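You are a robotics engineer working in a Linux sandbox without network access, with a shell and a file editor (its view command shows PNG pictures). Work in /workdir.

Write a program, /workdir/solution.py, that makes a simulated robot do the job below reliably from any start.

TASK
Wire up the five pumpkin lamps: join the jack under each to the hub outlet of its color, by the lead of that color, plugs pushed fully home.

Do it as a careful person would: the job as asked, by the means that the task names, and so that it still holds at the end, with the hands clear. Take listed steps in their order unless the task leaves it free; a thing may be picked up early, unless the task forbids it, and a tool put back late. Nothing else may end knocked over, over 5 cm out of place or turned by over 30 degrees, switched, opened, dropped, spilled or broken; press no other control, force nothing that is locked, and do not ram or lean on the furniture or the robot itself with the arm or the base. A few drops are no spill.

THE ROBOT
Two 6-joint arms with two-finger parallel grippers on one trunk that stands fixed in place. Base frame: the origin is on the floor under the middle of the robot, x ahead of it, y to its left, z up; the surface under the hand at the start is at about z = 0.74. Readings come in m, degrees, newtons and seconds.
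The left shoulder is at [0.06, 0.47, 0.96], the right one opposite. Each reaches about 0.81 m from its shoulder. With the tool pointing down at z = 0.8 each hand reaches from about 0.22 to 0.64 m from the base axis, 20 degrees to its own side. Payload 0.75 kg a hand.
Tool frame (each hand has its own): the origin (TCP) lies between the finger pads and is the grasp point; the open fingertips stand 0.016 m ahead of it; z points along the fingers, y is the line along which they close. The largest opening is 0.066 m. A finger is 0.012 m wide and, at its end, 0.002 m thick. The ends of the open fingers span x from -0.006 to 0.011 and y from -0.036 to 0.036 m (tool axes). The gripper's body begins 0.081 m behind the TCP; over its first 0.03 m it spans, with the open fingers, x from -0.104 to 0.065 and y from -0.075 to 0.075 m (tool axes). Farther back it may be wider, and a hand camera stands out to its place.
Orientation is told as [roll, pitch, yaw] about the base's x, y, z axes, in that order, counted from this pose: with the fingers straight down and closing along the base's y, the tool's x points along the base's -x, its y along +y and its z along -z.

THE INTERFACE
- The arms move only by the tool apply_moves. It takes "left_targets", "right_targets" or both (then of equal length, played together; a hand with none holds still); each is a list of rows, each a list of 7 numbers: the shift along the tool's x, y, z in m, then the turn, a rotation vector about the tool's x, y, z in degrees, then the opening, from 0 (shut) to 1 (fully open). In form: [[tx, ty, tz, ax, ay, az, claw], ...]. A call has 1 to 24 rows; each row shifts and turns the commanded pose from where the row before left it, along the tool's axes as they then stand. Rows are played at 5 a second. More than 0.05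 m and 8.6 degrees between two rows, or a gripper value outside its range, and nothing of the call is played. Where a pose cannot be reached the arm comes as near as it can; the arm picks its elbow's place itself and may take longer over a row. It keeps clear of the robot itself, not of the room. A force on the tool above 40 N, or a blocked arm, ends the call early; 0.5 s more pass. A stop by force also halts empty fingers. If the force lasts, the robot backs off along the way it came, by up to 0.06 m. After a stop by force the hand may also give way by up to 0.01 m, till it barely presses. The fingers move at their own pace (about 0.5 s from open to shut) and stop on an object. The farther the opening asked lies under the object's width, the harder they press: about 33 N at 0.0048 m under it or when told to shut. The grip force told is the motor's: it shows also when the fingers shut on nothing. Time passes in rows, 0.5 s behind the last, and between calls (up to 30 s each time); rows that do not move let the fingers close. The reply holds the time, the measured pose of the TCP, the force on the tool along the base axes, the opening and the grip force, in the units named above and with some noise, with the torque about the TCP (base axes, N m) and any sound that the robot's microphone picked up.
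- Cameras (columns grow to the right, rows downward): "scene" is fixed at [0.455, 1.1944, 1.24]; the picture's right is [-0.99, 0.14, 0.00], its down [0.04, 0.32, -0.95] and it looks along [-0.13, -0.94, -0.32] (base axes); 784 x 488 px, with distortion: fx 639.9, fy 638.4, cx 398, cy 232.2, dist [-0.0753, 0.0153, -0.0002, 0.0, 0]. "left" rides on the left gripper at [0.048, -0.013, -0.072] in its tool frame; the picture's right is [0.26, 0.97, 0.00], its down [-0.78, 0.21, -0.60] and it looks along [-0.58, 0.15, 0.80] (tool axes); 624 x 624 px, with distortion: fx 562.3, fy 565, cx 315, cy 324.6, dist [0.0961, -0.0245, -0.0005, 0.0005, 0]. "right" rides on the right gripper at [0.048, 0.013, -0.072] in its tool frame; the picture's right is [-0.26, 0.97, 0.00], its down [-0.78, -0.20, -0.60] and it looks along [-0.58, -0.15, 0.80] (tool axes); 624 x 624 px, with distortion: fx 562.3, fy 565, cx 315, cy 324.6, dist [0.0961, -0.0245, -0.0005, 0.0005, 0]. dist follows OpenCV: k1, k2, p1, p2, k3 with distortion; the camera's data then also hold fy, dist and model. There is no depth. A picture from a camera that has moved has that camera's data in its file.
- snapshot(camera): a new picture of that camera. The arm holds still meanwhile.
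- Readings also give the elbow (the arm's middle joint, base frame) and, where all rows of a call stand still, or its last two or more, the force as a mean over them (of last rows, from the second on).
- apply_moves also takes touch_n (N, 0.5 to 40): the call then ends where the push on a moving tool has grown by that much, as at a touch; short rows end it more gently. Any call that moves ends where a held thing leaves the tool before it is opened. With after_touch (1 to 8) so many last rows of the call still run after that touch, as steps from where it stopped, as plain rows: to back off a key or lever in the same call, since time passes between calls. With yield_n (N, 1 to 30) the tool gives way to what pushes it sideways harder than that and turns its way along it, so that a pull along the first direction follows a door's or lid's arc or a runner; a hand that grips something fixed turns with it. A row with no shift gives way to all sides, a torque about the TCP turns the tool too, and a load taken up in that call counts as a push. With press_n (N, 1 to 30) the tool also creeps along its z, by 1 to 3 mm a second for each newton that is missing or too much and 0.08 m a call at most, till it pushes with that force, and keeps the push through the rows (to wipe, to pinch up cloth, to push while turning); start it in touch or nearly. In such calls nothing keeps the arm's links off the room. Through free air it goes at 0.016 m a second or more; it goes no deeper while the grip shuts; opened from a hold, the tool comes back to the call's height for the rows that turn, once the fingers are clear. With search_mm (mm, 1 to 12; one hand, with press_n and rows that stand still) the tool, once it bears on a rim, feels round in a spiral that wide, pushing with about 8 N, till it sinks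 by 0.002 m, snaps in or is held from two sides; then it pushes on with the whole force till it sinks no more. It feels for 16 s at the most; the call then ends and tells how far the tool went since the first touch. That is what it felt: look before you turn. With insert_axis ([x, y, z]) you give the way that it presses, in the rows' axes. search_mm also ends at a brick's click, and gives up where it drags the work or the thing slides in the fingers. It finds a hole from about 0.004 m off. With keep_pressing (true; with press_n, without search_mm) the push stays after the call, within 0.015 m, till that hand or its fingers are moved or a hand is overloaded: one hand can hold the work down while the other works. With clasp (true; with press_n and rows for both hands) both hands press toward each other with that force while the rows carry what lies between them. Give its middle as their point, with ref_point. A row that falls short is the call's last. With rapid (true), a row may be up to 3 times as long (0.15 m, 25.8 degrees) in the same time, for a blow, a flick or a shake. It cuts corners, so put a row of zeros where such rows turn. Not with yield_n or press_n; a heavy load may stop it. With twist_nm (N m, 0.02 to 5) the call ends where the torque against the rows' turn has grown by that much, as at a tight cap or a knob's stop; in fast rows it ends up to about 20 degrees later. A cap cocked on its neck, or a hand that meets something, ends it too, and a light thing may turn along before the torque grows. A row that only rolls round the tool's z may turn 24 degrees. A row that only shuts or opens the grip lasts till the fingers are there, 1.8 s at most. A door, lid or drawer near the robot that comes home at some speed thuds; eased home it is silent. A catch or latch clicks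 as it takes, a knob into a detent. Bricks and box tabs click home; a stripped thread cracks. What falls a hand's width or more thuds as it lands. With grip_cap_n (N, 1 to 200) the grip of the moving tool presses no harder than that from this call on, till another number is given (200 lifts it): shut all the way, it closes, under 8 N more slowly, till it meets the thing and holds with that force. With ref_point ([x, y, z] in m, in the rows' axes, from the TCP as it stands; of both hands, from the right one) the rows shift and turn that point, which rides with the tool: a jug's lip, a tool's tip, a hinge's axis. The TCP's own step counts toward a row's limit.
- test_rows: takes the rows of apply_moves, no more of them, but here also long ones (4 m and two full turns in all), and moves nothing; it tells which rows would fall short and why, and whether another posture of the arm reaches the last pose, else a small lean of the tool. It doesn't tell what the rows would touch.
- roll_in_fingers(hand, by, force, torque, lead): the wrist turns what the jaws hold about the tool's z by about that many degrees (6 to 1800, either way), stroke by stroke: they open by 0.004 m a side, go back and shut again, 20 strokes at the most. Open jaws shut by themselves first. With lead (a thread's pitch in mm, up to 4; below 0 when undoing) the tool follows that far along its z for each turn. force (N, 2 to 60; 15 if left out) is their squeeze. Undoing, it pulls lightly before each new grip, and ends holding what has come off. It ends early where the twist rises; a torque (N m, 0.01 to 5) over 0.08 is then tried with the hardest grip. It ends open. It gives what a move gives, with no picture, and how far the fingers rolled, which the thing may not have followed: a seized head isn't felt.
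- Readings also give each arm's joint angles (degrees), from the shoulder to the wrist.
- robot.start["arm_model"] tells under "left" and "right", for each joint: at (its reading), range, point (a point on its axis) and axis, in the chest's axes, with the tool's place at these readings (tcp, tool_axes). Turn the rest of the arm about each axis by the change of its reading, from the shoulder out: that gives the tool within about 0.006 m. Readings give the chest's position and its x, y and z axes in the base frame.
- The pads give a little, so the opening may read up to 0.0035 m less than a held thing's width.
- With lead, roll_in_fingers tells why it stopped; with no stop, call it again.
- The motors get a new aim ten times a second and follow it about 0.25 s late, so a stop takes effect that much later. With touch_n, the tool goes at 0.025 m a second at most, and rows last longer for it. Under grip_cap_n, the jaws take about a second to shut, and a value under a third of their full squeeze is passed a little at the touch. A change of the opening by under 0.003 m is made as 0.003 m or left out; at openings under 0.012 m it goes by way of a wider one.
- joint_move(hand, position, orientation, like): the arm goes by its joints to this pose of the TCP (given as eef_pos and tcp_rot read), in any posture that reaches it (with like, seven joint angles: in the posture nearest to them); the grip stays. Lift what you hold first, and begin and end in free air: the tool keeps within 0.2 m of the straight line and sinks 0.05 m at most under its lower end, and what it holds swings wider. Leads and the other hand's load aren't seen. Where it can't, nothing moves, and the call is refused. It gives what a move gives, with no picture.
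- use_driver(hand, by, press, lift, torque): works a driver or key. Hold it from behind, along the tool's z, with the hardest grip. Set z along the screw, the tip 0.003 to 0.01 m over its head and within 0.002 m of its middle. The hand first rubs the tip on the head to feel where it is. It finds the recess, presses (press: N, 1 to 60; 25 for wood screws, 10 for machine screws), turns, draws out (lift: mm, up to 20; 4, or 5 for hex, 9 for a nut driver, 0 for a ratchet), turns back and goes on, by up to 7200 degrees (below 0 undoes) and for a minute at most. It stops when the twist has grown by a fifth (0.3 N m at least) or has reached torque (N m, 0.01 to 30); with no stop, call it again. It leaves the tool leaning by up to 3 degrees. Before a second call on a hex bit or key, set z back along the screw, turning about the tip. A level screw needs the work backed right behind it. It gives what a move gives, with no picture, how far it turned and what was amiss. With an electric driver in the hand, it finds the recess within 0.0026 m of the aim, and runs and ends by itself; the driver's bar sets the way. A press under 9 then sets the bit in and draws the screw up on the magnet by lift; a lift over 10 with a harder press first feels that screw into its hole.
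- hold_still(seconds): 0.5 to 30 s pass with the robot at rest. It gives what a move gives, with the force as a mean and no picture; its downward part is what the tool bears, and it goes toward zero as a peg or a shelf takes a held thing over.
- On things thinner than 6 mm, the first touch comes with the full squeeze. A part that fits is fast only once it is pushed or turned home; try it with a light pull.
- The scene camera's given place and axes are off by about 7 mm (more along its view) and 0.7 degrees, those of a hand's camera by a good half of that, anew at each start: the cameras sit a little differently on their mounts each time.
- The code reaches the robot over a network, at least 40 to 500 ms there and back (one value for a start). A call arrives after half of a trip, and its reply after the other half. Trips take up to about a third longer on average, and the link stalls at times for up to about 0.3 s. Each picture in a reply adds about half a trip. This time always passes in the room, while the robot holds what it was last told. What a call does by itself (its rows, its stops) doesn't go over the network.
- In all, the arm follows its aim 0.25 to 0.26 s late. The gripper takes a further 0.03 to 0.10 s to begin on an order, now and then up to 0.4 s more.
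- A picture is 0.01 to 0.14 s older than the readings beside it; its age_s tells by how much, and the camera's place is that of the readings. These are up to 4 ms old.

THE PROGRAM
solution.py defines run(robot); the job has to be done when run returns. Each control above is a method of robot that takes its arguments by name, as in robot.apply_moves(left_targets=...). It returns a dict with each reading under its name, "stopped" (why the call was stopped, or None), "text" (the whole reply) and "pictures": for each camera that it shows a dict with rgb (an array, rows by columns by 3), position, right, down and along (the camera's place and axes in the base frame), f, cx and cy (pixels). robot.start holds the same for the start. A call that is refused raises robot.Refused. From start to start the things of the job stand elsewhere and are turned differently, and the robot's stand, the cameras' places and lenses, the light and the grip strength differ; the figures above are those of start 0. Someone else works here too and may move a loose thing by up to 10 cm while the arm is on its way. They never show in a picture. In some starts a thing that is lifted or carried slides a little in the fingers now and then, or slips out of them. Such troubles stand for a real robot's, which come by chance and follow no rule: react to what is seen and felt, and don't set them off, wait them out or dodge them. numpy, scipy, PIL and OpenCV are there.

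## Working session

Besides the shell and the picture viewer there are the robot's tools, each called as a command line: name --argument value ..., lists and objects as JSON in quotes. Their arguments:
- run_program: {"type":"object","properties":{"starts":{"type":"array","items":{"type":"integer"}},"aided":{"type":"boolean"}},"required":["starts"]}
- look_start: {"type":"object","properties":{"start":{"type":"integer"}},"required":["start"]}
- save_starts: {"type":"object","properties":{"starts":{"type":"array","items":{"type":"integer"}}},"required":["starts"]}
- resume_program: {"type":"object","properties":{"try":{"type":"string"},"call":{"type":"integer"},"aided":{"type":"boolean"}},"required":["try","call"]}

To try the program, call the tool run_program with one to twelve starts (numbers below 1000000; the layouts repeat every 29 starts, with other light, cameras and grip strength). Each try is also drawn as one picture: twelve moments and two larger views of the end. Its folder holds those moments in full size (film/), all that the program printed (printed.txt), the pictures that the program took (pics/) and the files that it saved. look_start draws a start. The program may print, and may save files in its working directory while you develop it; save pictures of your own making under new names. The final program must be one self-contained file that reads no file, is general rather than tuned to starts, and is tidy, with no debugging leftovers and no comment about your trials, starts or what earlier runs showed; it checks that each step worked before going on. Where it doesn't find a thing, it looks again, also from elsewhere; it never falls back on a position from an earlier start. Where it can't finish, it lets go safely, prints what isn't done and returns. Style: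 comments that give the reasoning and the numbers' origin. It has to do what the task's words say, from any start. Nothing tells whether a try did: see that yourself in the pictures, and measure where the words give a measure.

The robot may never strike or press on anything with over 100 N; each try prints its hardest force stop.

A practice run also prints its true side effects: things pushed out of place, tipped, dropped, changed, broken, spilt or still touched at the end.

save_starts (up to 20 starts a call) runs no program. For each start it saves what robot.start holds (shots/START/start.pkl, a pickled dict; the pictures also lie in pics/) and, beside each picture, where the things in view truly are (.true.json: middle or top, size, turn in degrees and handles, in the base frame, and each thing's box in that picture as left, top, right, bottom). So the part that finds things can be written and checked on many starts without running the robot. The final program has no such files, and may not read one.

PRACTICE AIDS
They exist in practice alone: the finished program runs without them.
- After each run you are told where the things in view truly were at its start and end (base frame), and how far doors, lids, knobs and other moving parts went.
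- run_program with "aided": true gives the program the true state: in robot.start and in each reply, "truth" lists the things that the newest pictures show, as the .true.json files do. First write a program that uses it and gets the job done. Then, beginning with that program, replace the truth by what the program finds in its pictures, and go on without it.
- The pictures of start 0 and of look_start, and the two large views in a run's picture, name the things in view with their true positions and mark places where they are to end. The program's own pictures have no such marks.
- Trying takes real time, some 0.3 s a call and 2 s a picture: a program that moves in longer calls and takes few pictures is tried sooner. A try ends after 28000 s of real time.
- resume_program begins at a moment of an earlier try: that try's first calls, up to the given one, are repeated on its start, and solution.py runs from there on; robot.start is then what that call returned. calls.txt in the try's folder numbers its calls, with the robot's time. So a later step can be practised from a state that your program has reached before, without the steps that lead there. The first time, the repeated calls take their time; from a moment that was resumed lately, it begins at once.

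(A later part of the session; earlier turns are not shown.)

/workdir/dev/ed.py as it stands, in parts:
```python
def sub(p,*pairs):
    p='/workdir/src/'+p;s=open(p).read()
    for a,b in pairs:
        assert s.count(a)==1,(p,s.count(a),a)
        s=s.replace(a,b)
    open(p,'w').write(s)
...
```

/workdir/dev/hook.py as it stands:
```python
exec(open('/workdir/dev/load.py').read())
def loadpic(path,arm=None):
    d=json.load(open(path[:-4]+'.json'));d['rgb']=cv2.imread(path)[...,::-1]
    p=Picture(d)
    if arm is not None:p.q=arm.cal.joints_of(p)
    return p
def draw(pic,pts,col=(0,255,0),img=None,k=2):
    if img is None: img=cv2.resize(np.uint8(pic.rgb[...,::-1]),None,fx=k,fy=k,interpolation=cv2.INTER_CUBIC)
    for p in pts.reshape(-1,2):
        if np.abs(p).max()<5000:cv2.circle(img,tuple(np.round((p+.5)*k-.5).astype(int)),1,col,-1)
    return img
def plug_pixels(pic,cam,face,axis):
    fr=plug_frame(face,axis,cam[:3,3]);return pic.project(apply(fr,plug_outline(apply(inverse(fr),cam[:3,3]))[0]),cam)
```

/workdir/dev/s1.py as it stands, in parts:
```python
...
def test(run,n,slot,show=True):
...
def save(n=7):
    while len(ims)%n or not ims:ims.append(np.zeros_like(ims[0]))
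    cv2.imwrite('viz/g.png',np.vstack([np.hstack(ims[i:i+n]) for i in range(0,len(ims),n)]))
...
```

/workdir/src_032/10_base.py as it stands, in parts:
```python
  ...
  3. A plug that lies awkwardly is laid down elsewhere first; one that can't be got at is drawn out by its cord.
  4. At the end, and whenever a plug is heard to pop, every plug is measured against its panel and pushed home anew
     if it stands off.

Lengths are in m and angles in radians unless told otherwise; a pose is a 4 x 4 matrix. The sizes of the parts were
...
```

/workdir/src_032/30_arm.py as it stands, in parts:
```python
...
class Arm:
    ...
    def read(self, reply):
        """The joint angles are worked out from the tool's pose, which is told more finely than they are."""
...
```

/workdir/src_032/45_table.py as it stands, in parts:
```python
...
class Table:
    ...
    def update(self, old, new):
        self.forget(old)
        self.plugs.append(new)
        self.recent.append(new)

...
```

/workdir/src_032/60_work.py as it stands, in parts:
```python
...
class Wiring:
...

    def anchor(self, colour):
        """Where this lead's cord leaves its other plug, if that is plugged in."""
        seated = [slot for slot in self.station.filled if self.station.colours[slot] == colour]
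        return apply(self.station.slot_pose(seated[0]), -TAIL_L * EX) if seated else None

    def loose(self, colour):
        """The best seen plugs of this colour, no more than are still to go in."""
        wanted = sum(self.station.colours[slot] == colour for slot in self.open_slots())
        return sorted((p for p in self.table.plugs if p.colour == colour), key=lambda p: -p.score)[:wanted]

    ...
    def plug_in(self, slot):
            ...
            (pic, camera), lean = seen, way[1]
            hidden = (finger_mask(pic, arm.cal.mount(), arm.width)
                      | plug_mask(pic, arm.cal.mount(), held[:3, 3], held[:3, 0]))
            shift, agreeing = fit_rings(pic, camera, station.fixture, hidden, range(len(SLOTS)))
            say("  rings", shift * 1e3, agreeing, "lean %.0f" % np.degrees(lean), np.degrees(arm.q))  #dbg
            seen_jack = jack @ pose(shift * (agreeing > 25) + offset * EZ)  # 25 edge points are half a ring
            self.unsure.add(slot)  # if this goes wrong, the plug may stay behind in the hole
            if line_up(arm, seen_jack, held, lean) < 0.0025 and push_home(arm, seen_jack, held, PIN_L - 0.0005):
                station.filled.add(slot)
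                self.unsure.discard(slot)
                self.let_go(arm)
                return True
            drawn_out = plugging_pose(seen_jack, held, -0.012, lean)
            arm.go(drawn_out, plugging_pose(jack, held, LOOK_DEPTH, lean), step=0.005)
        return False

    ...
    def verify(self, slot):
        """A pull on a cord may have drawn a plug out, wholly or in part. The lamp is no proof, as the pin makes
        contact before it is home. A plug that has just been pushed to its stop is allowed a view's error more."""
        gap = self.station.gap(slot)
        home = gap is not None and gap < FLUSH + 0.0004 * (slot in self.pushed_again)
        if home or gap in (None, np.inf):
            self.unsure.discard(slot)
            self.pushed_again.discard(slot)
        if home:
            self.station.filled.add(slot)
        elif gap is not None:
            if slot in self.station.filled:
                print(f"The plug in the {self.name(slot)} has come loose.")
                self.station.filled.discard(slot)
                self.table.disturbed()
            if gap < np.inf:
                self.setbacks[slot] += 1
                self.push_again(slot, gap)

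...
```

View /workdir/viz/g.png

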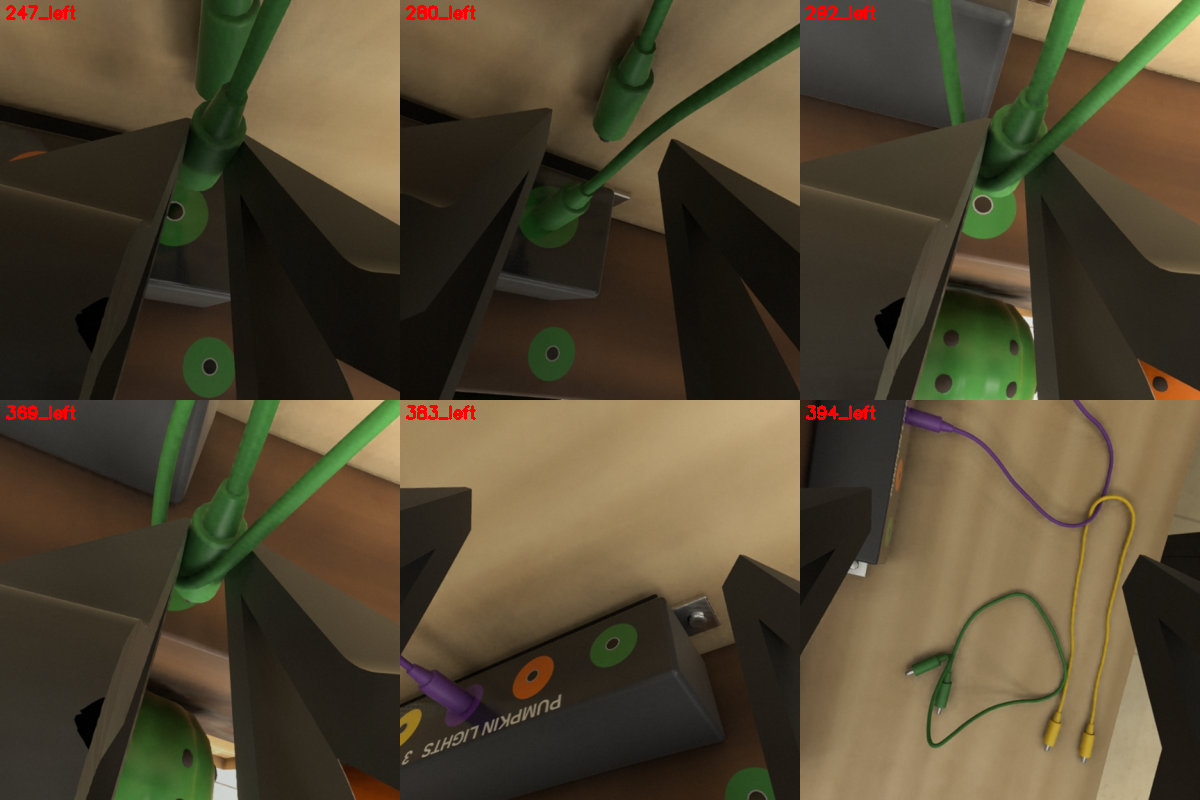

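```bash
cd /workdir && cat > dev/s4.py <<'E'
exec(open('/workdir/dev/s1.py').read().split("if __name__")[0])
for n in (766,769,802,805,808,818,821,824):test('032_start43',n,3)
save(4)
E
python3 dev/s4.py >/dev/null
```

```text
(no output)
```

View /workdir/viz/g.png

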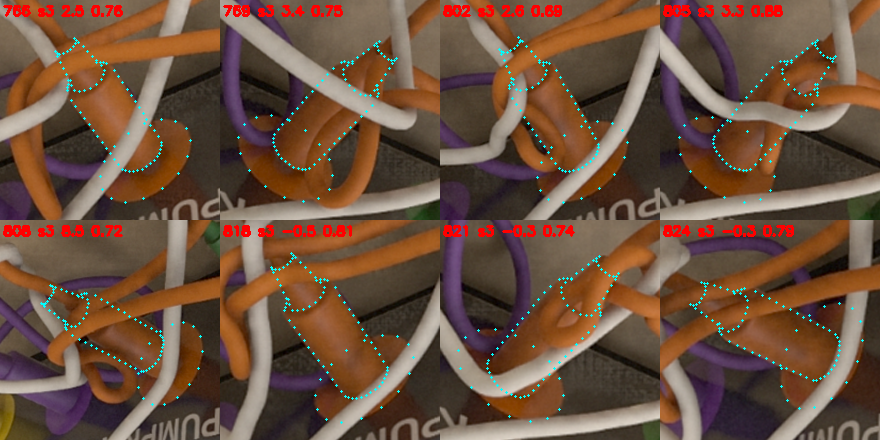

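```bash
cd /workdir && cat > /tmp/e.py <<'E'
import sys; sys.path.insert(0,'/workdir/dev')
from ed import *
sub('60_work.py',
('''                station.filled.add(slot)
                self.unsure.discard(slot)
''','''                station.filled.add(slot)
                # Both ends are measured now, before other cords hide them: the carry has tugged at the first.
                self.unsure.update(self.seated(station.colours[slot]))
'''),
('''    def anchor(self, colour):
        """Where this lead's cord leaves its other plug, if that is plugged in."""
        seated = [slot for slot in self.station.filled if self.station.colours[slot] == colour]
''','''    def seated(self, colour):
        return [slot for slot in self.station.filled if self.station.colours[slot] == colour]

    def anchor(self, colour):
        """Where this lead's cord leaves its other plug, if that is plugged in."""
        seated = self.seated(colour)
'''),
('''has come loose.")''','''is not home.")'''),
('''        """A pull on a cord may have drawn a plug out, wholly or in part. The lamp is no proof, as the pin makes
        contact before it is home. A plug that has just been pushed to its stop is allowed a view's error more."""
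''','''        """A plug may stick just past its catch, or a pull on its cord may draw it out, wholly or in part. The lamp is
        no proof, as it glows from the catch on. One that was just pushed again is allowed a view's error more."""
'''),
)
sub('10_base.py',('''  4. At the end, and whenever a plug is heard to pop, every plug is measured against its panel and pushed home anew
     if it stands off.
''','''  4. Each plug is measured against its panel once it is in, whenever a plug is heard to pop, and at the end; one
     that stands off is pushed home anew.
'''))
E
python3 /tmp/e.py && python3 build.py && cp -r src src_033
```

```text
(no output)
```

run_program --starts '[54,55,56,57,58,59,60,61,62,63,64,65]'

```text
start 54: the program ran to its end; ended at 928 s after 694 calls; force stops 0; side effects: none; picture: runs/033_start54/film.png
truly, at the start (base frame, m): orange lead middle [0.271, -0.192, 0.742]; orange lead plug middle [0.23, -0.331, 0.746], turned 169.0 degrees; orange lead plug middle [0.272, -0.337, 0.746], turned 168.0 degrees; green lead middle [0.437, 0.366, 0.742]; green lead plug middle [0.357, 0.246, 0.746], turned -35.0 degrees; green lead plug middle [0.389, 0.232, 0.746], turned 154.0 degrees; white lead middle [0.328, -0.276, 0.742]; white lead plug middle [0.37, -0.135, 0.746], turned -35.0 degrees; white lead plug middle [0.404, -0.16, 0.746], turned 141.0 degrees; purple lead middle [0.31, 0.078, 0.742]; purple lead plug middle [0.331, -0.065, 0.746], turned -166.0 degrees; purple lead plug middle [0.372, -0.053, 0.746], turned -167.0 degrees; yellow lead middle [0.329, 0.402, 0.742]; yellow lead plug middle [0.26, 0.529, 0.746], turned -167.0 degrees; yellow lead plug middle [0.299, 0.543, 0.746], turned -164.0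 degrees; battery hub switch middle [0.473, -0.046, 0.802], slid to 0.012 (shut 0.0, open 0.012)
truly, at the end (base frame, m): orange lead middle [0.351, 0.222, 0.766]; orange lead plug middle [0.487, 0.31, 0.824], turned -128.0 degrees; orange lead plug middle [0.426, 0.098, 0.77], turned -90.0 degrees; green lead middle [0.348, 0.226, 0.766]; green lead plug middle [0.426, 0.146, 0.77], turned 87.0 degrees; green lead plug middle [0.486, 0.18, 0.824], turned 95.0 degrees; white lead middle [0.347, 0.052, 0.768]; white lead plug middle [0.486, 0.05, 0.824], turned 90.0 degrees; white lead plug middle [0.427, -0.046, 0.77], turned -89.0 degrees; purple lead middle [0.335, -0.058, 0.762]; purple lead plug middle [0.486, -0.08, 0.824], turned 95.0 degrees; purple lead plug middle [0.426, 0.05, 0.77], turned -98.0 degrees; yellow lead middle [0.348, -0.12, 0.771]; yellow lead plug middle [0.487, -0.21, 0.824], turned -90.0 degrees; yellow lead plug middle [0.426, 0.002, 0.77], turned 120.0 degrees
truly, parts that move: battery hub switch slides from 0 (shut) to 12 (open) mm: 12 at the start, 12 to 12 on the way, 12 at the end
All five lamps are wired up.

start 55: the program ran to its end; ended at 1517 s after 883 calls; force stops 0; side effects: none; picture: runs/033_start55/film.png
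truly, at the start (base frame, m): orange lead middle [0.35, -0.329, 0.744]; orange lead plug middle [0.262, -0.455, 0.746], turned 153.0 degrees; orange lead plug middle [0.317, -0.462, 0.746], turned -24.0 degrees; green lead middle [0.527, 0.355, 0.742]; green lead plug middle [0.468, 0.223, 0.746], turned -3.0 degrees; green lead plug middle [0.509, 0.212, 0.746], turned 159.0 degrees; white lead middle [0.315, -0.266, 0.743]; white lead plug middle [0.251, -0.136, 0.746], turned 39.0 degrees; white lead plug middle [0.291, -0.124, 0.746], turned 17.0 degrees; purple lead middle [0.382, 0.124, 0.742]; purple lead plug middle [0.329, -0.011, 0.746], turned 164.0 degrees; purple lead plug middle [0.37, -0.02, 0.746], turned 163.0 degrees; yellow lead middle [0.305, 0.291, 0.742]; yellow lead plug middle [0.284, 0.434, 0.746], turned 176.0 degrees; yellow lead plug middle [0.326, 0.434, 0.746], turned 175.0 degrees; battery hub switch middle [0.523, -0.096, 0.802], slid to 0.012 (shut 0.0, open 0.012)
truly, at the end (base frame, m): orange lead middle [0.431, 0.092, 0.795]; orange lead plug middle [0.476, 0.048, 0.77], turned -92.0 degrees; orange lead plug middle [0.537, 0.26, 0.824], turned -89.0 degrees; green lead middle [0.381, 0.15, 0.766]; green lead plug middle [0.477, 0.096, 0.77], turned 91.0 degrees; green lead plug middle [0.536, 0.13, 0.823], turned 105.0 degrees; white lead middle [0.42, -0.064, 0.778]; white lead plug middle [0.476, -0.096, 0.77], turned -90.0 degrees; white lead plug middle [0.536, 0.0, 0.824], turned 87.0 degrees; purple lead middle [0.382, -0.091, 0.763]; purple lead plug middle [0.537, -0.13, 0.824], turned -99.0 degrees; purple lead plug middle [0.476, 0.0, 0.77], turned -116.0 degrees; yellow lead middle [0.42, -0.139, 0.772];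 yellow lead plug middle [0.537, -0.26, 0.824], turned -88.0 degrees; yellow lead plug middle [0.476, -0.048, 0.77], turned -93.0 degrees; battery hub switch middle [0.523, -0.096, 0.802], slid to 0.012 (shut 0.0, open 0.012)
truly, parts that move: battery hub switch slides from 0 (shut) to 12 (open) mm: 12 at the start, 12 to 12 on the way, 12 at the end
Setback: the plug didn't go into the green jack.
All five lamps are wired up.

start 56: the program ran to its end; ended at 1248 s after 748 calls; force stops 0; side effects: none; picture: runs/033_start56/film.png
truly, at the start (base frame, m): orange lead middle [0.311, -0.325, 0.744]; orange lead plug middle [0.329, -0.461, 0.746], turned -180.0 degrees; orange lead plug middle [0.371, -0.459, 0.746], turned 179.0 degrees; green lead middle [0.402, 0.265, 0.742]; green lead plug middle [0.417, 0.121, 0.746], turned 24.0 degrees; green lead plug middle [0.458, 0.131, 0.746], turned -171.0 degrees; white lead middle [0.334, -0.426, 0.742]; white lead plug middle [0.33, -0.281, 0.746], turned 149.0 degrees; white lead plug middle [0.372, -0.286, 0.746], turned 168.0 degrees; purple lead middle [0.34, -0.049, 0.742]; purple lead plug middle [0.343, -0.194, 0.746], turned -173.0 degrees; purple lead plug middle [0.384, -0.187, 0.746], turned -174.0 degrees; yellow lead middle [0.219, 0.125, 0.733]; yellow lead plug middle [0.243, 0.267, 0.746], turned -22.0 degrees; yellow lead plug middle [0.283, 0.251, 0.746], turned -22.0 degrees; battery hub switch middle [0.523, -0.146, 0.802], slid to 0.012 (shut 0.0, open 0.012)
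truly, at the end (base frame, m): orange lead middle [0.397, 0.106, 0.773]; orange lead plug middle [0.536, 0.21, 0.823], turned 102.0 degrees; orange lead plug middle [0.476, -0.002, 0.77], turned -88.0 degrees; green lead middle [0.388, 0.11, 0.769]; green lead plug middle [0.536, 0.08, 0.824], turned -93.0 degrees; green lead plug middle [0.476, 0.046, 0.769], turned -102.0 degrees; white lead middle [0.39, -0.044, 0.764]; white lead plug middle [0.536, -0.05, 0.823], turned 60.0 degrees; white lead plug middle [0.476, -0.146, 0.77], turned -88.0 degrees; purple lead middle [0.393, -0.153, 0.764]; purple lead plug middle [0.476, -0.05, 0.77], turned -97.0 degrees; purple lead plug middle [0.536, -0.18, 0.824], turned -101.0 degrees; yellow lead middle [0.412, -0.227, 0.775]; yellow lead plug middle [0.536, -0.31, 0.824], turned 87.0 degrees; yellow lead plug middle [0.477, -0.098, 0.77], turned 90.0 degrees; battery hub switch middle [0.523, -0.146, 0.802], slid to 0.012 (shut 0.0, open 0.012)
truly, parts that move: battery hub switch slides from 0 (shut) to 12 (open) mm: 12 at the start, 12 to 12 on the way, 12 at the end
Setback: the plug didn't go into the white jack.
All five lamps are wired up.

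start 57: the program ran to its end; ended at 984 s after 703 calls; force stops 0; side effects: none; picture: runs/033_start57/film.png
truly, at the start (base frame, m): orange lead middle [0.282, -0.228, 0.742]; orange lead plug middle [0.273, -0.373, 0.746], turned -178.0 degrees; orange lead plug middle [0.315, -0.369, 0.746], turned -179.0 degrees; green lead middle [0.436, 0.33, 0.742]; green lead plug middle [0.364, 0.213, 0.746], turned 144.0 degrees; green lead plug middle [0.389, 0.189, 0.746], turned 153.0 degrees; white lead middle [0.484, -0.33, 0.742]; white lead plug middle [0.404, -0.21, 0.746], turned 47.0 degrees; white lead plug middle [0.442, -0.192, 0.746], turned -160.0 degrees; purple lead middle [0.373, 0.074, 0.743]; purple lead plug middle [0.405, -0.068, 0.746], turned -159.0 degrees; purple lead plug middle [0.444, -0.051, 0.746], turned -159.0 degrees; yellow lead middle [0.325, 0.17, 0.743]; yellow lead plug middle [0.258, 0.299, 0.746], turned -161.0 degrees; yellow lead plug middle [0.298, 0.312, 0.746], turned -161.0 degrees; battery hub switch middle [0.523, -0.096, 0.802], slid to 0.012 (shut 0.0, open 0.012)
truly, at the end (base frame, m): orange lead middle [0.418, 0.18, 0.779]; orange lead plug middle [0.476, 0.048, 0.77], turned -93.0 degrees; orange lead plug middle [0.537, 0.26, 0.824], turned 91.0 degrees; green lead middle [0.409, 0.183, 0.765]; green lead plug middle [0.537, 0.13, 0.824], turned -90.0 degrees; green lead plug middle [0.477, 0.096, 0.77], turned 99.0 degrees; white lead middle [0.408, -0.086, 0.766]; white lead plug middle [0.476, -0.096, 0.77], turned -84.0 degrees; white lead plug middle [0.536, 0.0, 0.824], turned 89.0 degrees; purple lead middle [0.398, -0.116, 0.76]; purple lead plug middle [0.537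, -0.13, 0.824], turned 92.0 degrees; purple lead plug middle [0.476, 0.0, 0.77], turned 92.0 degrees; yellow lead middle [0.409, -0.147, 0.786]; yellow lead plug middle [0.476, -0.048, 0.77], turned -88.0 degrees; yellow lead plug middle [0.537, -0.26, 0.824], turned 90.0 degrees; battery hub switch middle [0.523, -0.096, 0.802], slid to 0.012 (shut 0.0, open 0.012)
truly, parts that move: battery hub switch slides from 0 (shut) to 12 (open) mm: 12 at the start, 12 to 12 on the way, 12 at the end
All five lamps are wired up.

start 58: the program ran to its end; ended at 1427 s after 913 calls; force stops 0; side effects: none; picture: runs/033_start58/film.png
truly, at the start (base frame, m): orange lead middle [0.238, -0.27, 0.744]; orange lead plug middle [0.244, -0.417, 0.746], turned -1.0 degrees; orange lead plug middle [0.289, -0.402, 0.746], turned 4.0 degrees; green lead middle [0.464, 0.297, 0.742]; green lead plug middle [0.419, 0.17, 0.746], turned -22.0 degrees; green lead plug middle [0.455, 0.15, 0.746], turned 147.0 degrees; white lead middle [0.252, -0.269, 0.743]; white lead plug middle [0.281, -0.134, 0.746], turned -23.0 degrees; white lead plug middle [0.314, -0.135, 0.746], turned 159.0 degrees; purple lead middle [0.475, 0.151, 0.743]; purple lead plug middle [0.43, 0.025, 0.746], turned 148.0 degrees; purple lead plug middle [0.466, 0.005, 0.746], turned 148.0 degrees; yellow lead middle [0.339, 0.246, 0.742]; yellow lead plug middle [0.266, 0.372, 0.746], turned -163.0 degrees; yellow lead plug middle [0.305, 0.387, 0.746], turned -162.0 degrees; battery hub switch middle [0.523, -0.096, 0.802], slid to 0.012 (shut 0.0, open 0.012)
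truly, at the end (base frame, m): orange lead middle [0.423, 0.12, 0.799]; orange lead plug middle [0.476, 0.048, 0.77], turned -91.0 degrees; orange lead plug middle [0.536, 0.26, 0.824], turned 99.0 degrees; green lead middle [0.397, 0.056, 0.766]; green lead plug middle [0.477, 0.096, 0.77], turned 93.0 degrees; green lead plug middle [0.537, 0.13, 0.824], turned 96.0 degrees; white lead middle [0.406, -0.015, 0.774]; white lead plug middle [0.477, -0.096, 0.77], turned -89.0 degrees; white lead plug middle [0.536, 0.0, 0.824], turned 90.0 degrees; purple lead middle [0.408, -0.026, 0.766]; purple lead plug middle [0.477, 0.0, 0.77], turned 91.0 degrees; purple lead plug middle [0.537, -0.13, 0.824], turned -96.0 degrees; yellow lead middle [0.438, -0.104, 0.784]; yellow lead plug middle [0.477, -0.048, 0.77], turned -90.0 degrees; yellow lead plug middle [0.537, -0.26, 0.824], turned 89.0 degrees; battery hub switch middle [0.523, -0.096, 0.802], slid to 0.012 (shut 0.0, open 0.012)
truly, parts that move: battery hub switch slides from 0 (shut) to 12 (open) mm: 12 at the start, 12 to 12 on the way, 12 at the end
The plug in the green jack is not home.
All five lamps are wired up.

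start 59: the program ran to its end; ended at 986 s after 691 calls; force stops 0; side effects: none; picture: runs/033_start59/film.png
truly, at the start (base frame, m): orange lead middle [0.301, -0.183, 0.742]; orange lead plug middle [0.275, -0.325, 0.746], turned 176.0 degrees; orange lead plug middle [0.317, -0.327, 0.746], turned 174.0 degrees; green lead middle [0.506, 0.347, 0.742]; green lead plug middle [0.442, 0.217, 0.746], turned -5.0 degrees; green lead plug middle [0.482, 0.204, 0.746], turned 156.0 degrees; white lead middle [0.461, -0.303, 0.742]; white lead plug middle [0.466, -0.159, 0.746], turned 11.0 degrees; white lead plug middle [0.507, -0.166, 0.746], turned 164.0 degrees; purple lead middle [0.338, 0.033, 0.742]; purple lead plug middle [0.345, -0.111, 0.746], turned -172.0 degrees; purple lead plug middle [0.386, -0.103, 0.746], turned -173.0 degrees; yellow lead middle [0.39, 0.261, 0.742]; yellow lead plug middle [0.377, 0.405, 0.746], turned 173.0 degrees; yellow lead plug middle [0.419, 0.403, 0.746], turned 173.0 degrees; battery hub switch middle [0.523, -0.046, 0.802], slid to 0.012 (shut 0.0, open 0.012)
truly, at the end (base frame, m): orange lead middle [0.409, 0.223, 0.782]; orange lead plug middle [0.476, 0.098, 0.77], turned -90.0 degrees; orange lead plug middle [0.536, 0.31, 0.824], turned 92.0 degrees; green lead middle [0.39, 0.217, 0.766]; green lead plug middle [0.477, 0.146, 0.77], turned 91.0 degrees; green lead plug middle [0.537, 0.18, 0.824], turned -90.0 degrees; white lead middle [0.393, 0.048, 0.763]; white lead plug middle [0.476, -0.046, 0.77], turned 82.0 degrees; white lead plug middle [0.536, 0.05, 0.824], turned 88.0 degrees; purple lead middle [0.379, -0.047, 0.765]; purple lead plug middle [0.537, -0.08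, 0.824], turned -93.0 degrees; purple lead plug middle [0.476, 0.05, 0.77], turned 108.0 degrees; yellow lead middle [0.388, -0.082, 0.773]; yellow lead plug middle [0.537, -0.21, 0.824], turned 90.0 degrees; yellow lead plug middle [0.476, 0.002, 0.77], turned -142.0 degrees; battery hub switch middle [0.523, -0.046, 0.802], slid to 0.012 (shut 0.0, open 0.012)
truly, parts that move: battery hub switch slides from 0 (shut) to 12 (open) mm: 12 at the start, 12 to 12 on the way, 12 at the end
All five lamps are wired up.

start 60: the program ran to its end; ended at 1476 s after 830 calls; force stops 0; side effects: none; picture: runs/033_start60/film.png
truly, at the start (base frame, m): orange lead middle [0.26, -0.221, 0.742]; orange lead plug middle [0.246, -0.365, 0.746], turned -180.0 degrees; orange lead plug middle [0.288, -0.363, 0.746], turned 179.0 degrees; green lead middle [0.385, 0.382, 0.742]; green lead plug middle [0.437, 0.247, 0.746], turned 43.0 degrees; green lead plug middle [0.473, 0.267, 0.746], turned -157.0 degrees; white lead middle [0.488, -0.397, 0.742]; white lead plug middle [0.478, -0.252, 0.746], turned 17.0 degrees; white lead plug middle [0.52, -0.256, 0.746], turned 170.0 degrees; purple lead middle [0.373, -0.056, 0.742]; purple lead plug middle [0.443, -0.182, 0.746], turned -147.0 degrees; purple lead plug middle [0.476, -0.156, 0.746], turned -146.0 degrees; yellow lead middle [0.297, 0.287, 0.742]; yellow lead plug middle [0.258, 0.427, 0.746], turned -177.0 degrees; yellow lead plug middle [0.3, 0.432, 0.746], turned -177.0 degrees; battery hub switch middle [0.523, -0.096, 0.802], slid to 0.012 (shut 0.0, open 0.012)
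truly, at the end (base frame, m): orange lead middle [0.413, 0.168, 0.782]; orange lead plug middle [0.476, 0.048, 0.77], turned 102.0 degrees; orange lead plug middle [0.536, 0.26, 0.824], turned 91.0 degrees; green lead middle [0.415, 0.043, 0.779]; green lead plug middle [0.537, 0.13, 0.824], turned 92.0 degrees; green lead plug middle [0.476, 0.096, 0.769], turned 119.0 degrees; white lead middle [0.394, -0.003, 0.763]; white lead plug middle [0.476, -0.096, 0.77], turned 81.0 degrees; white lead plug middle [0.537, 0.0, 0.824], turned -87.0 degrees; purple lead middle [0.377, -0.078, 0.763]; purple lead plug middle [0.536, -0.13, 0.823], turned -105.0 degrees; purple lead plug middle [0.477, 0.0, 0.77], turned 92.0 degrees; yellow lead middle [0.425, -0.1, 0.787]; yellow lead plug middle [0.477, -0.048, 0.77], turned -90.0 degrees; yellow lead plug middle [0.537, -0.26, 0.824], turned -90.0 degrees; battery hub switch middle [0.523, -0.096, 0.802], slid to 0.012 (shut 0.0, open 0.012)
truly, parts that move: battery hub switch slides from 0 (shut) to 12 (open) mm: 12 at the start, 12 to 12 on the way, 12 at the end
Setback: the plug didn't go into the white jack.
All five lamps are wired up.

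start 61: the program ran to its end; ended at 1156 s after 811 calls; force stops 0; side effects: none; picture: runs/033_start61/film.png
truly, at the start (base frame, m): orange lead middle [0.279, -0.214, 0.742]; orange lead plug middle [0.234, -0.351, 0.746], turned 168.0 degrees; orange lead plug middle [0.275, -0.358, 0.746], turned 166.0 degrees; green lead middle [0.317, 0.431, 0.742]; green lead plug middle [0.324, 0.287, 0.746], turned 24.0 degrees; green lead plug middle [0.365, 0.295, 0.746], turned -174.0 degrees; white lead middle [0.449, -0.285, 0.742]; white lead plug middle [0.353, -0.177, 0.746], turned 55.0 degrees; white lead plug middle [0.389, -0.154, 0.746], turned -152.0 degrees; purple lead middle [0.373, 0.064, 0.742]; purple lead plug middle [0.358, -0.08, 0.746], turned 180.0 degrees; purple lead plug middle [0.4, -0.078, 0.746], turned 178.0 degrees; yellow lead middle [0.234, 0.292, 0.742]; yellow lead plug middle [0.224, 0.436, 0.746], turned 172.0 degrees; yellow lead plug middle [0.266, 0.433, 0.746], turned 171.0 degrees; battery hub switch middle [0.473, -0.046, 0.802], slid to 0.012 (shut 0.0, open 0.012)
truly, at the end (base frame, m): orange lead middle [0.354, 0.228, 0.778]; orange lead plug middle [0.426, 0.098, 0.77], turned -90.0 degrees; orange lead plug middle [0.487, 0.31, 0.824], turned 89.0 degrees; green lead middle [0.345, 0.213, 0.768]; green lead plug middle [0.486, 0.18, 0.824], turned -95.0 degrees; green lead plug middle [0.426, 0.146, 0.77], turned -96.0 degrees; white lead middle [0.343, 0.047, 0.764]; white lead plug middle [0.427, -0.046, 0.77], turned -88.0 degrees; white lead plug middle [0.486, 0.05, 0.824], turned 88.0 degrees; purple lead middle [0.332, -0.043, 0.763]; purple lead plug middle [0.486,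 -0.08, 0.823], turned -89.0 degrees; purple lead plug middle [0.426, 0.05, 0.77], turned 99.0 degrees; yellow lead middle [0.347, -0.123, 0.769]; yellow lead plug middle [0.487, -0.21, 0.824], turned -90.0 degrees; yellow lead plug middle [0.427, 0.002, 0.77], turned -90.0 degrees; battery hub switch middle [0.473, -0.046, 0.802], slid to 0.012 (shut 0.0, open 0.012)
truly, parts that move: battery hub switch slides from 0 (shut) to 12 (open) mm: 12 at the start, 12 to 12 on the way, 12 at the end
All five lamps are wired up.

start 62: the program ran to its end; ended at 1287 s after 901 calls; force stops 0; side effects: none; picture: runs/033_start62/film.png
truly, at the start (base frame, m): orange lead middle [0.383, -0.271, 0.744]; orange lead plug middle [0.282, -0.372, 0.746], turned 155.0 degrees; orange lead plug middle [0.316, -0.4, 0.746], turned 154.0 degrees; green lead middle [0.424, 0.39, 0.742]; green lead plug middle [0.415, 0.246, 0.746], turned 46.0 degrees; green lead plug middle [0.456, 0.249, 0.746], turned 178.0 degrees; white lead middle [0.309, -0.265, 0.742]; white lead plug middle [0.254, -0.132, 0.746], turned 39.0 degrees; white lead plug middle [0.294, -0.121, 0.746], turned -174.0 degrees; purple lead middle [0.405, 0.122, 0.742]; purple lead plug middle [0.365, 0.0, 0.746], turned 145.0 degrees; purple lead plug middle [0.399, -0.024, 0.746], turned 143.0 degrees; yellow lead middle [0.284, 0.205, 0.742]; yellow lead plug middle [0.267, 0.349, 0.746], turned 175.0 degrees; yellow lead plug middle [0.309, 0.348, 0.746], turned 174.0 degrees; battery hub switch middle [0.523, -0.096, 0.802], slid to 0.012 (shut 0.0, open 0.012)
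truly, at the end (base frame, m): orange lead middle [0.397, 0.174, 0.775]; orange lead plug middle [0.476, 0.048, 0.77], turned -89.0 degrees; orange lead plug middle [0.537, 0.26, 0.824], turned 88.0 degrees; green lead middle [0.385, 0.093, 0.76]; green lead plug middle [0.536, 0.13, 0.823], turned 113.0 degrees; green lead plug middle [0.476, 0.096, 0.77], turned 104.0 degrees; white lead middle [0.441, -0.114, 0.766]; white lead plug middle [0.477, -0.096, 0.77], turned -89.0 degrees; white lead plug middle [0.536, 0.0, 0.823], turned 87.0 degrees; purple lead middle [0.389, -0.113, 0.762]; purple lead plug middle [0.536, -0.13, 0.824], turned 96.0 degrees; purple lead plug middle [0.476, 0.0, 0.77], turned 91.0 degrees; yellow lead middle [0.406, -0.176, 0.773]; yellow lead plug middle [0.476, -0.048, 0.77], turned -90.0 degrees
truly, parts that move: battery hub switch slides from 0 (shut) to 12 (open) mm: 12 at the start, 12 to 12 on the way, 12 at the end
Setback: the plug didn't go into the white jack.
The plug in the white outlet is not home.
Setback: the plug didn't go into the white jack.
The plug in the white outlet is not home.
All five lamps are wired up.

start 63: the program ran to its end; ended at 1101 s after 737 calls; force stops 0; side effects: none; picture: runs/033_start63/film.png
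truly, at the start (base frame, m): orange lead middle [0.406, -0.138, 0.742]; orange lead plug middle [0.382, -0.281, 0.746], turned 176.0 degrees; orange lead plug middle [0.424, -0.282, 0.746], turned 176.0 degrees; green lead middle [0.372, 0.375, 0.743]; green lead plug middle [0.382, 0.228, 0.746], turned -1.0 degrees; green lead plug middle [0.42, 0.244, 0.746], turned -159.0 degrees; white lead middle [0.414, -0.276, 0.742]; white lead plug middle [0.403, -0.132, 0.746], turned 15.0 degrees; white lead plug middle [0.445, -0.135, 0.746], turned 170.0 degrees; purple lead middle [0.364, 0.161, 0.743]; purple lead plug middle [0.339, 0.02, 0.746], turned 5.0 degrees; purple lead plug middle [0.382, 0.016, 0.746], turned -1.0 degrees; yellow lead middle [0.325, 0.265, 0.743]; yellow lead plug middle [0.259, 0.394, 0.746], turned -161.0 degrees; yellow lead plug middle [0.299, 0.408, 0.746], turned -162.0 degrees; battery hub switch middle [0.523, -0.046, 0.802], slid to 0.012 (shut 0.0, open 0.012)
truly, at the end (base frame, m): orange lead middle [0.399, 0.184, 0.773]; orange lead plug middle [0.537, 0.31, 0.824], turned -90.0 degrees; orange lead plug middle [0.476, 0.097, 0.77], turned -88.0 degrees; green lead middle [0.376, 0.178, 0.778]; green lead plug middle [0.537, 0.18, 0.824], turned -90.0 degrees; green lead plug middle [0.477, 0.146, 0.77], turned 91.0 degrees; white lead middle [0.409, -0.05, 0.766]; white lead plug middle [0.477, -0.046, 0.77], turned 88.0 degrees; white lead plug middle [0.536, 0.05, 0.823], turned 89.0 degrees; purple lead middle [0.403, -0.052, 0.762]; purple lead plug middle [0.536, -0.08, 0.824], turned -109.0 degrees; purple lead plug middle [0.477, 0.05, 0.77], turned -94.0 degrees; yellow lead middle [0.402, -0.094, 0.787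]; yellow lead plug middle [0.477, 0.002, 0.77], turned -89.0 degrees; yellow lead plug middle [0.537, -0.21, 0.824], turned 90.0 degrees; battery hub switch middle [0.523, -0.046, 0.802], slid to 0.012 (shut 0.0, open 0.012)
truly, parts that move: battery hub switch slides from 0 (shut) to 12 (open) mm: 12 at the start, 12 to 12 on the way, 12 at the end
Setback: the plug didn't go into the yellow jack.
All five lamps are wired up.

start 64: the program ran to its end; ended at 1075 s after 718 calls; force stops 0; side effects: none; picture: runs/033_start64/film.png
truly, at the start (base frame, m): orange lead middle [0.277, -0.249, 0.742]; orange lead plug middle [0.236, -0.387, 0.746], turned 169.0 degrees; orange lead plug middle [0.278, -0.393, 0.746], turned 168.0 degrees; green lead middle [0.306, 0.282, 0.742]; green lead plug middle [0.237, 0.154, 0.746], turned -6.0 degrees; green lead plug middle [0.276, 0.14, 0.746], turned 154.0 degrees; white lead middle [0.425, -0.252, 0.742]; white lead plug middle [0.386, -0.123, 0.746], turned 27.0 degrees; white lead plug middle [0.424, -0.104, 0.746], turned -157.0 degrees; purple lead middle [0.304, 0.094, 0.742]; purple lead plug middle [0.263, -0.045, 0.746], turned 167.0 degrees; purple lead plug middle [0.304, -0.051, 0.746], turned 167.0 degrees; yellow lead middle [0.287, 0.41, 0.742]; yellow lead plug middle [0.298, 0.555, 0.746], turned 163.0 degrees; yellow lead plug middle [0.339, 0.545, 0.746], turned 163.0 degrees; battery hub switch middle [0.473, -0.046, 0.802], slid to 0.012 (shut 0.0, open 0.012)
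truly, at the end (base frame, m): orange lead middle [0.347, 0.225, 0.772]; orange lead plug middle [0.487, 0.31, 0.824], turned -152.0 degrees; orange lead plug middle [0.426, 0.098, 0.77], turned -89.0 degrees; green lead middle [0.343, 0.216, 0.763]; green lead plug middle [0.486, 0.18, 0.823], turned -98.0 degrees; green lead plug middle [0.427, 0.146, 0.77], turned -93.0 degrees; white lead middle [0.338, 0.04, 0.766]; white lead plug middle [0.426, -0.046, 0.77], turned 86.0 degrees; white lead plug middle [0.486, 0.05, 0.824], turned 89.0 degrees; purple lead middle [0.329, -0.045, 0.762]; purple lead plug middle [0.426, 0.05, 0.769], turned -102.0 degrees; yellow lead middle [0.344, -0.122, 0.771]
truly, parts that move: battery hub switch slides from 0 (shut) to 12 (open) mm: 12 at the start, 12 to 12 on the way, 12 at the end
All five lamps are wired up.

start 65: the program ran to its end; ended at 1197 s after 767 calls; force stops 0; side effects: none; picture: runs/033_start65/film.png
truly, at the start (base frame, m): orange lead middle [0.214, -0.371, 0.742]; orange lead plug middle [0.212, -0.516, 0.746], turned -175.0 degrees; orange lead plug middle [0.254, -0.51, 0.746], turned -177.0 degrees; green lead middle [0.327, 0.367, 0.742]; green lead plug middle [0.356, 0.225, 0.746], turned 32.0 degrees; green lead plug middle [0.395, 0.239, 0.746], turned -166.0 degrees; white lead middle [0.368, -0.464, 0.742]; white lead plug middle [0.422, -0.329, 0.746], turned -9.0 degrees; white lead plug middle [0.459, -0.35, 0.746], turned 144.0 degrees; purple lead middle [0.329, -0.031, 0.742]; purple lead plug middle [0.328, -0.175, 0.746], turned -175.0 degrees; purple lead plug middle [0.369, -0.169, 0.746], turned -176.0 degrees; yellow lead middle [0.209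, 0.245, 0.742]; yellow lead plug middle [0.188, 0.388, 0.746], turned 176.0 degrees; yellow lead plug middle [0.23, 0.388, 0.746], turned 176.0 degrees; battery hub switch middle [0.473, -0.146, 0.802], slid to 0.012 (shut 0.0, open 0.012)
truly, at the end (base frame, m): orange lead middle [0.346, 0.127, 0.773]; orange lead plug middle [0.426, -0.002, 0.769], turned -71.0 degrees; orange lead plug middle [0.486, 0.21, 0.824], turned -82.0 degrees; green lead middle [0.33, 0.1, 0.766]; green lead plug middle [0.427, 0.046, 0.77], turned 99.0 degrees; green lead plug middle [0.486, 0.08, 0.824], turned -101.0 degrees; white lead middle [0.345, -0.049, 0.768]; white lead plug middle [0.487, -0.05, 0.824], turned -88.0 degrees; white lead plug middle [0.427, -0.146, 0.77], turned 89.0 degrees; purple lead middle [0.332, -0.156, 0.765]; purple lead plug middle [0.487, -0.18, 0.824], turned -98.0 degrees; purple lead plug middle [0.426, -0.05, 0.769], turned 101.0 degrees; yellow lead middle [0.353, -0.216, 0.769]; yellow lead plug middle [0.487, -0.31, 0.824], turned -90.0 degrees; yellow lead plug middle [0.427, -0.098, 0.77], turned -87.0 degrees; battery hub switch middle [0.473, -0.146, 0.802], slid to 0.012 (shut 0.0, open 0.012)
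truly, parts that move: battery hub switch slides from 0 (shut) to 12 (open) mm: 12 at the start, 12 to 12 on the way, 12 at the end
All five lamps are wired up.
```

```bash
cd /workdir && cat build.py && python3 build.py final && python3 -m py_compile solution.py && wc -l solution.py && grep -nE '\bsay\b|\bodd\b|\bmark\b|Spy|fit_seated\.axis|#dbg|open\(|imwrite|pickle|truth' solution.py; awk 'length>120 {print FILENAME": "FNR}' solution.py; python3 -m pyflakes solution.py 2>&1 | head
```

```text
"""build.py            dev build;   build.py final   tidy build;   build.py STATE.pkl [code]   resume build"""
import glob,sys
src=''.join(open(f).read() for f in sorted(glob.glob('/workdir/src/*.py')))
if sys.argv[1:]==['final']:
    src=''.join(l for l in src.splitlines(True) if not l.rstrip().endswith('#dbg'))
else:
    src+='\n'+open('/workdir/dev/dbg.py').read()
    if sys.argv[1:]:
        code=sys.argv[2] if sys.argv[2:] else 'job.work()'
        src+='\ndef run(robot):\n    robot=Spy(robot);job=unmark(%r,robot)\n'%('/workdir/'+sys.argv[1])+''.join('    '+l+'\n' for l in code.split('\n'))
compile(src,'solution.py','exec');open('/workdir/solution.py','w').write(src)
2104 solution.py
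1242:        # (place along the fixture, distance, yaw, tilt, lean): three wide views, then nearer ones at odd angles.
python3.13: No module named pyflakes
```

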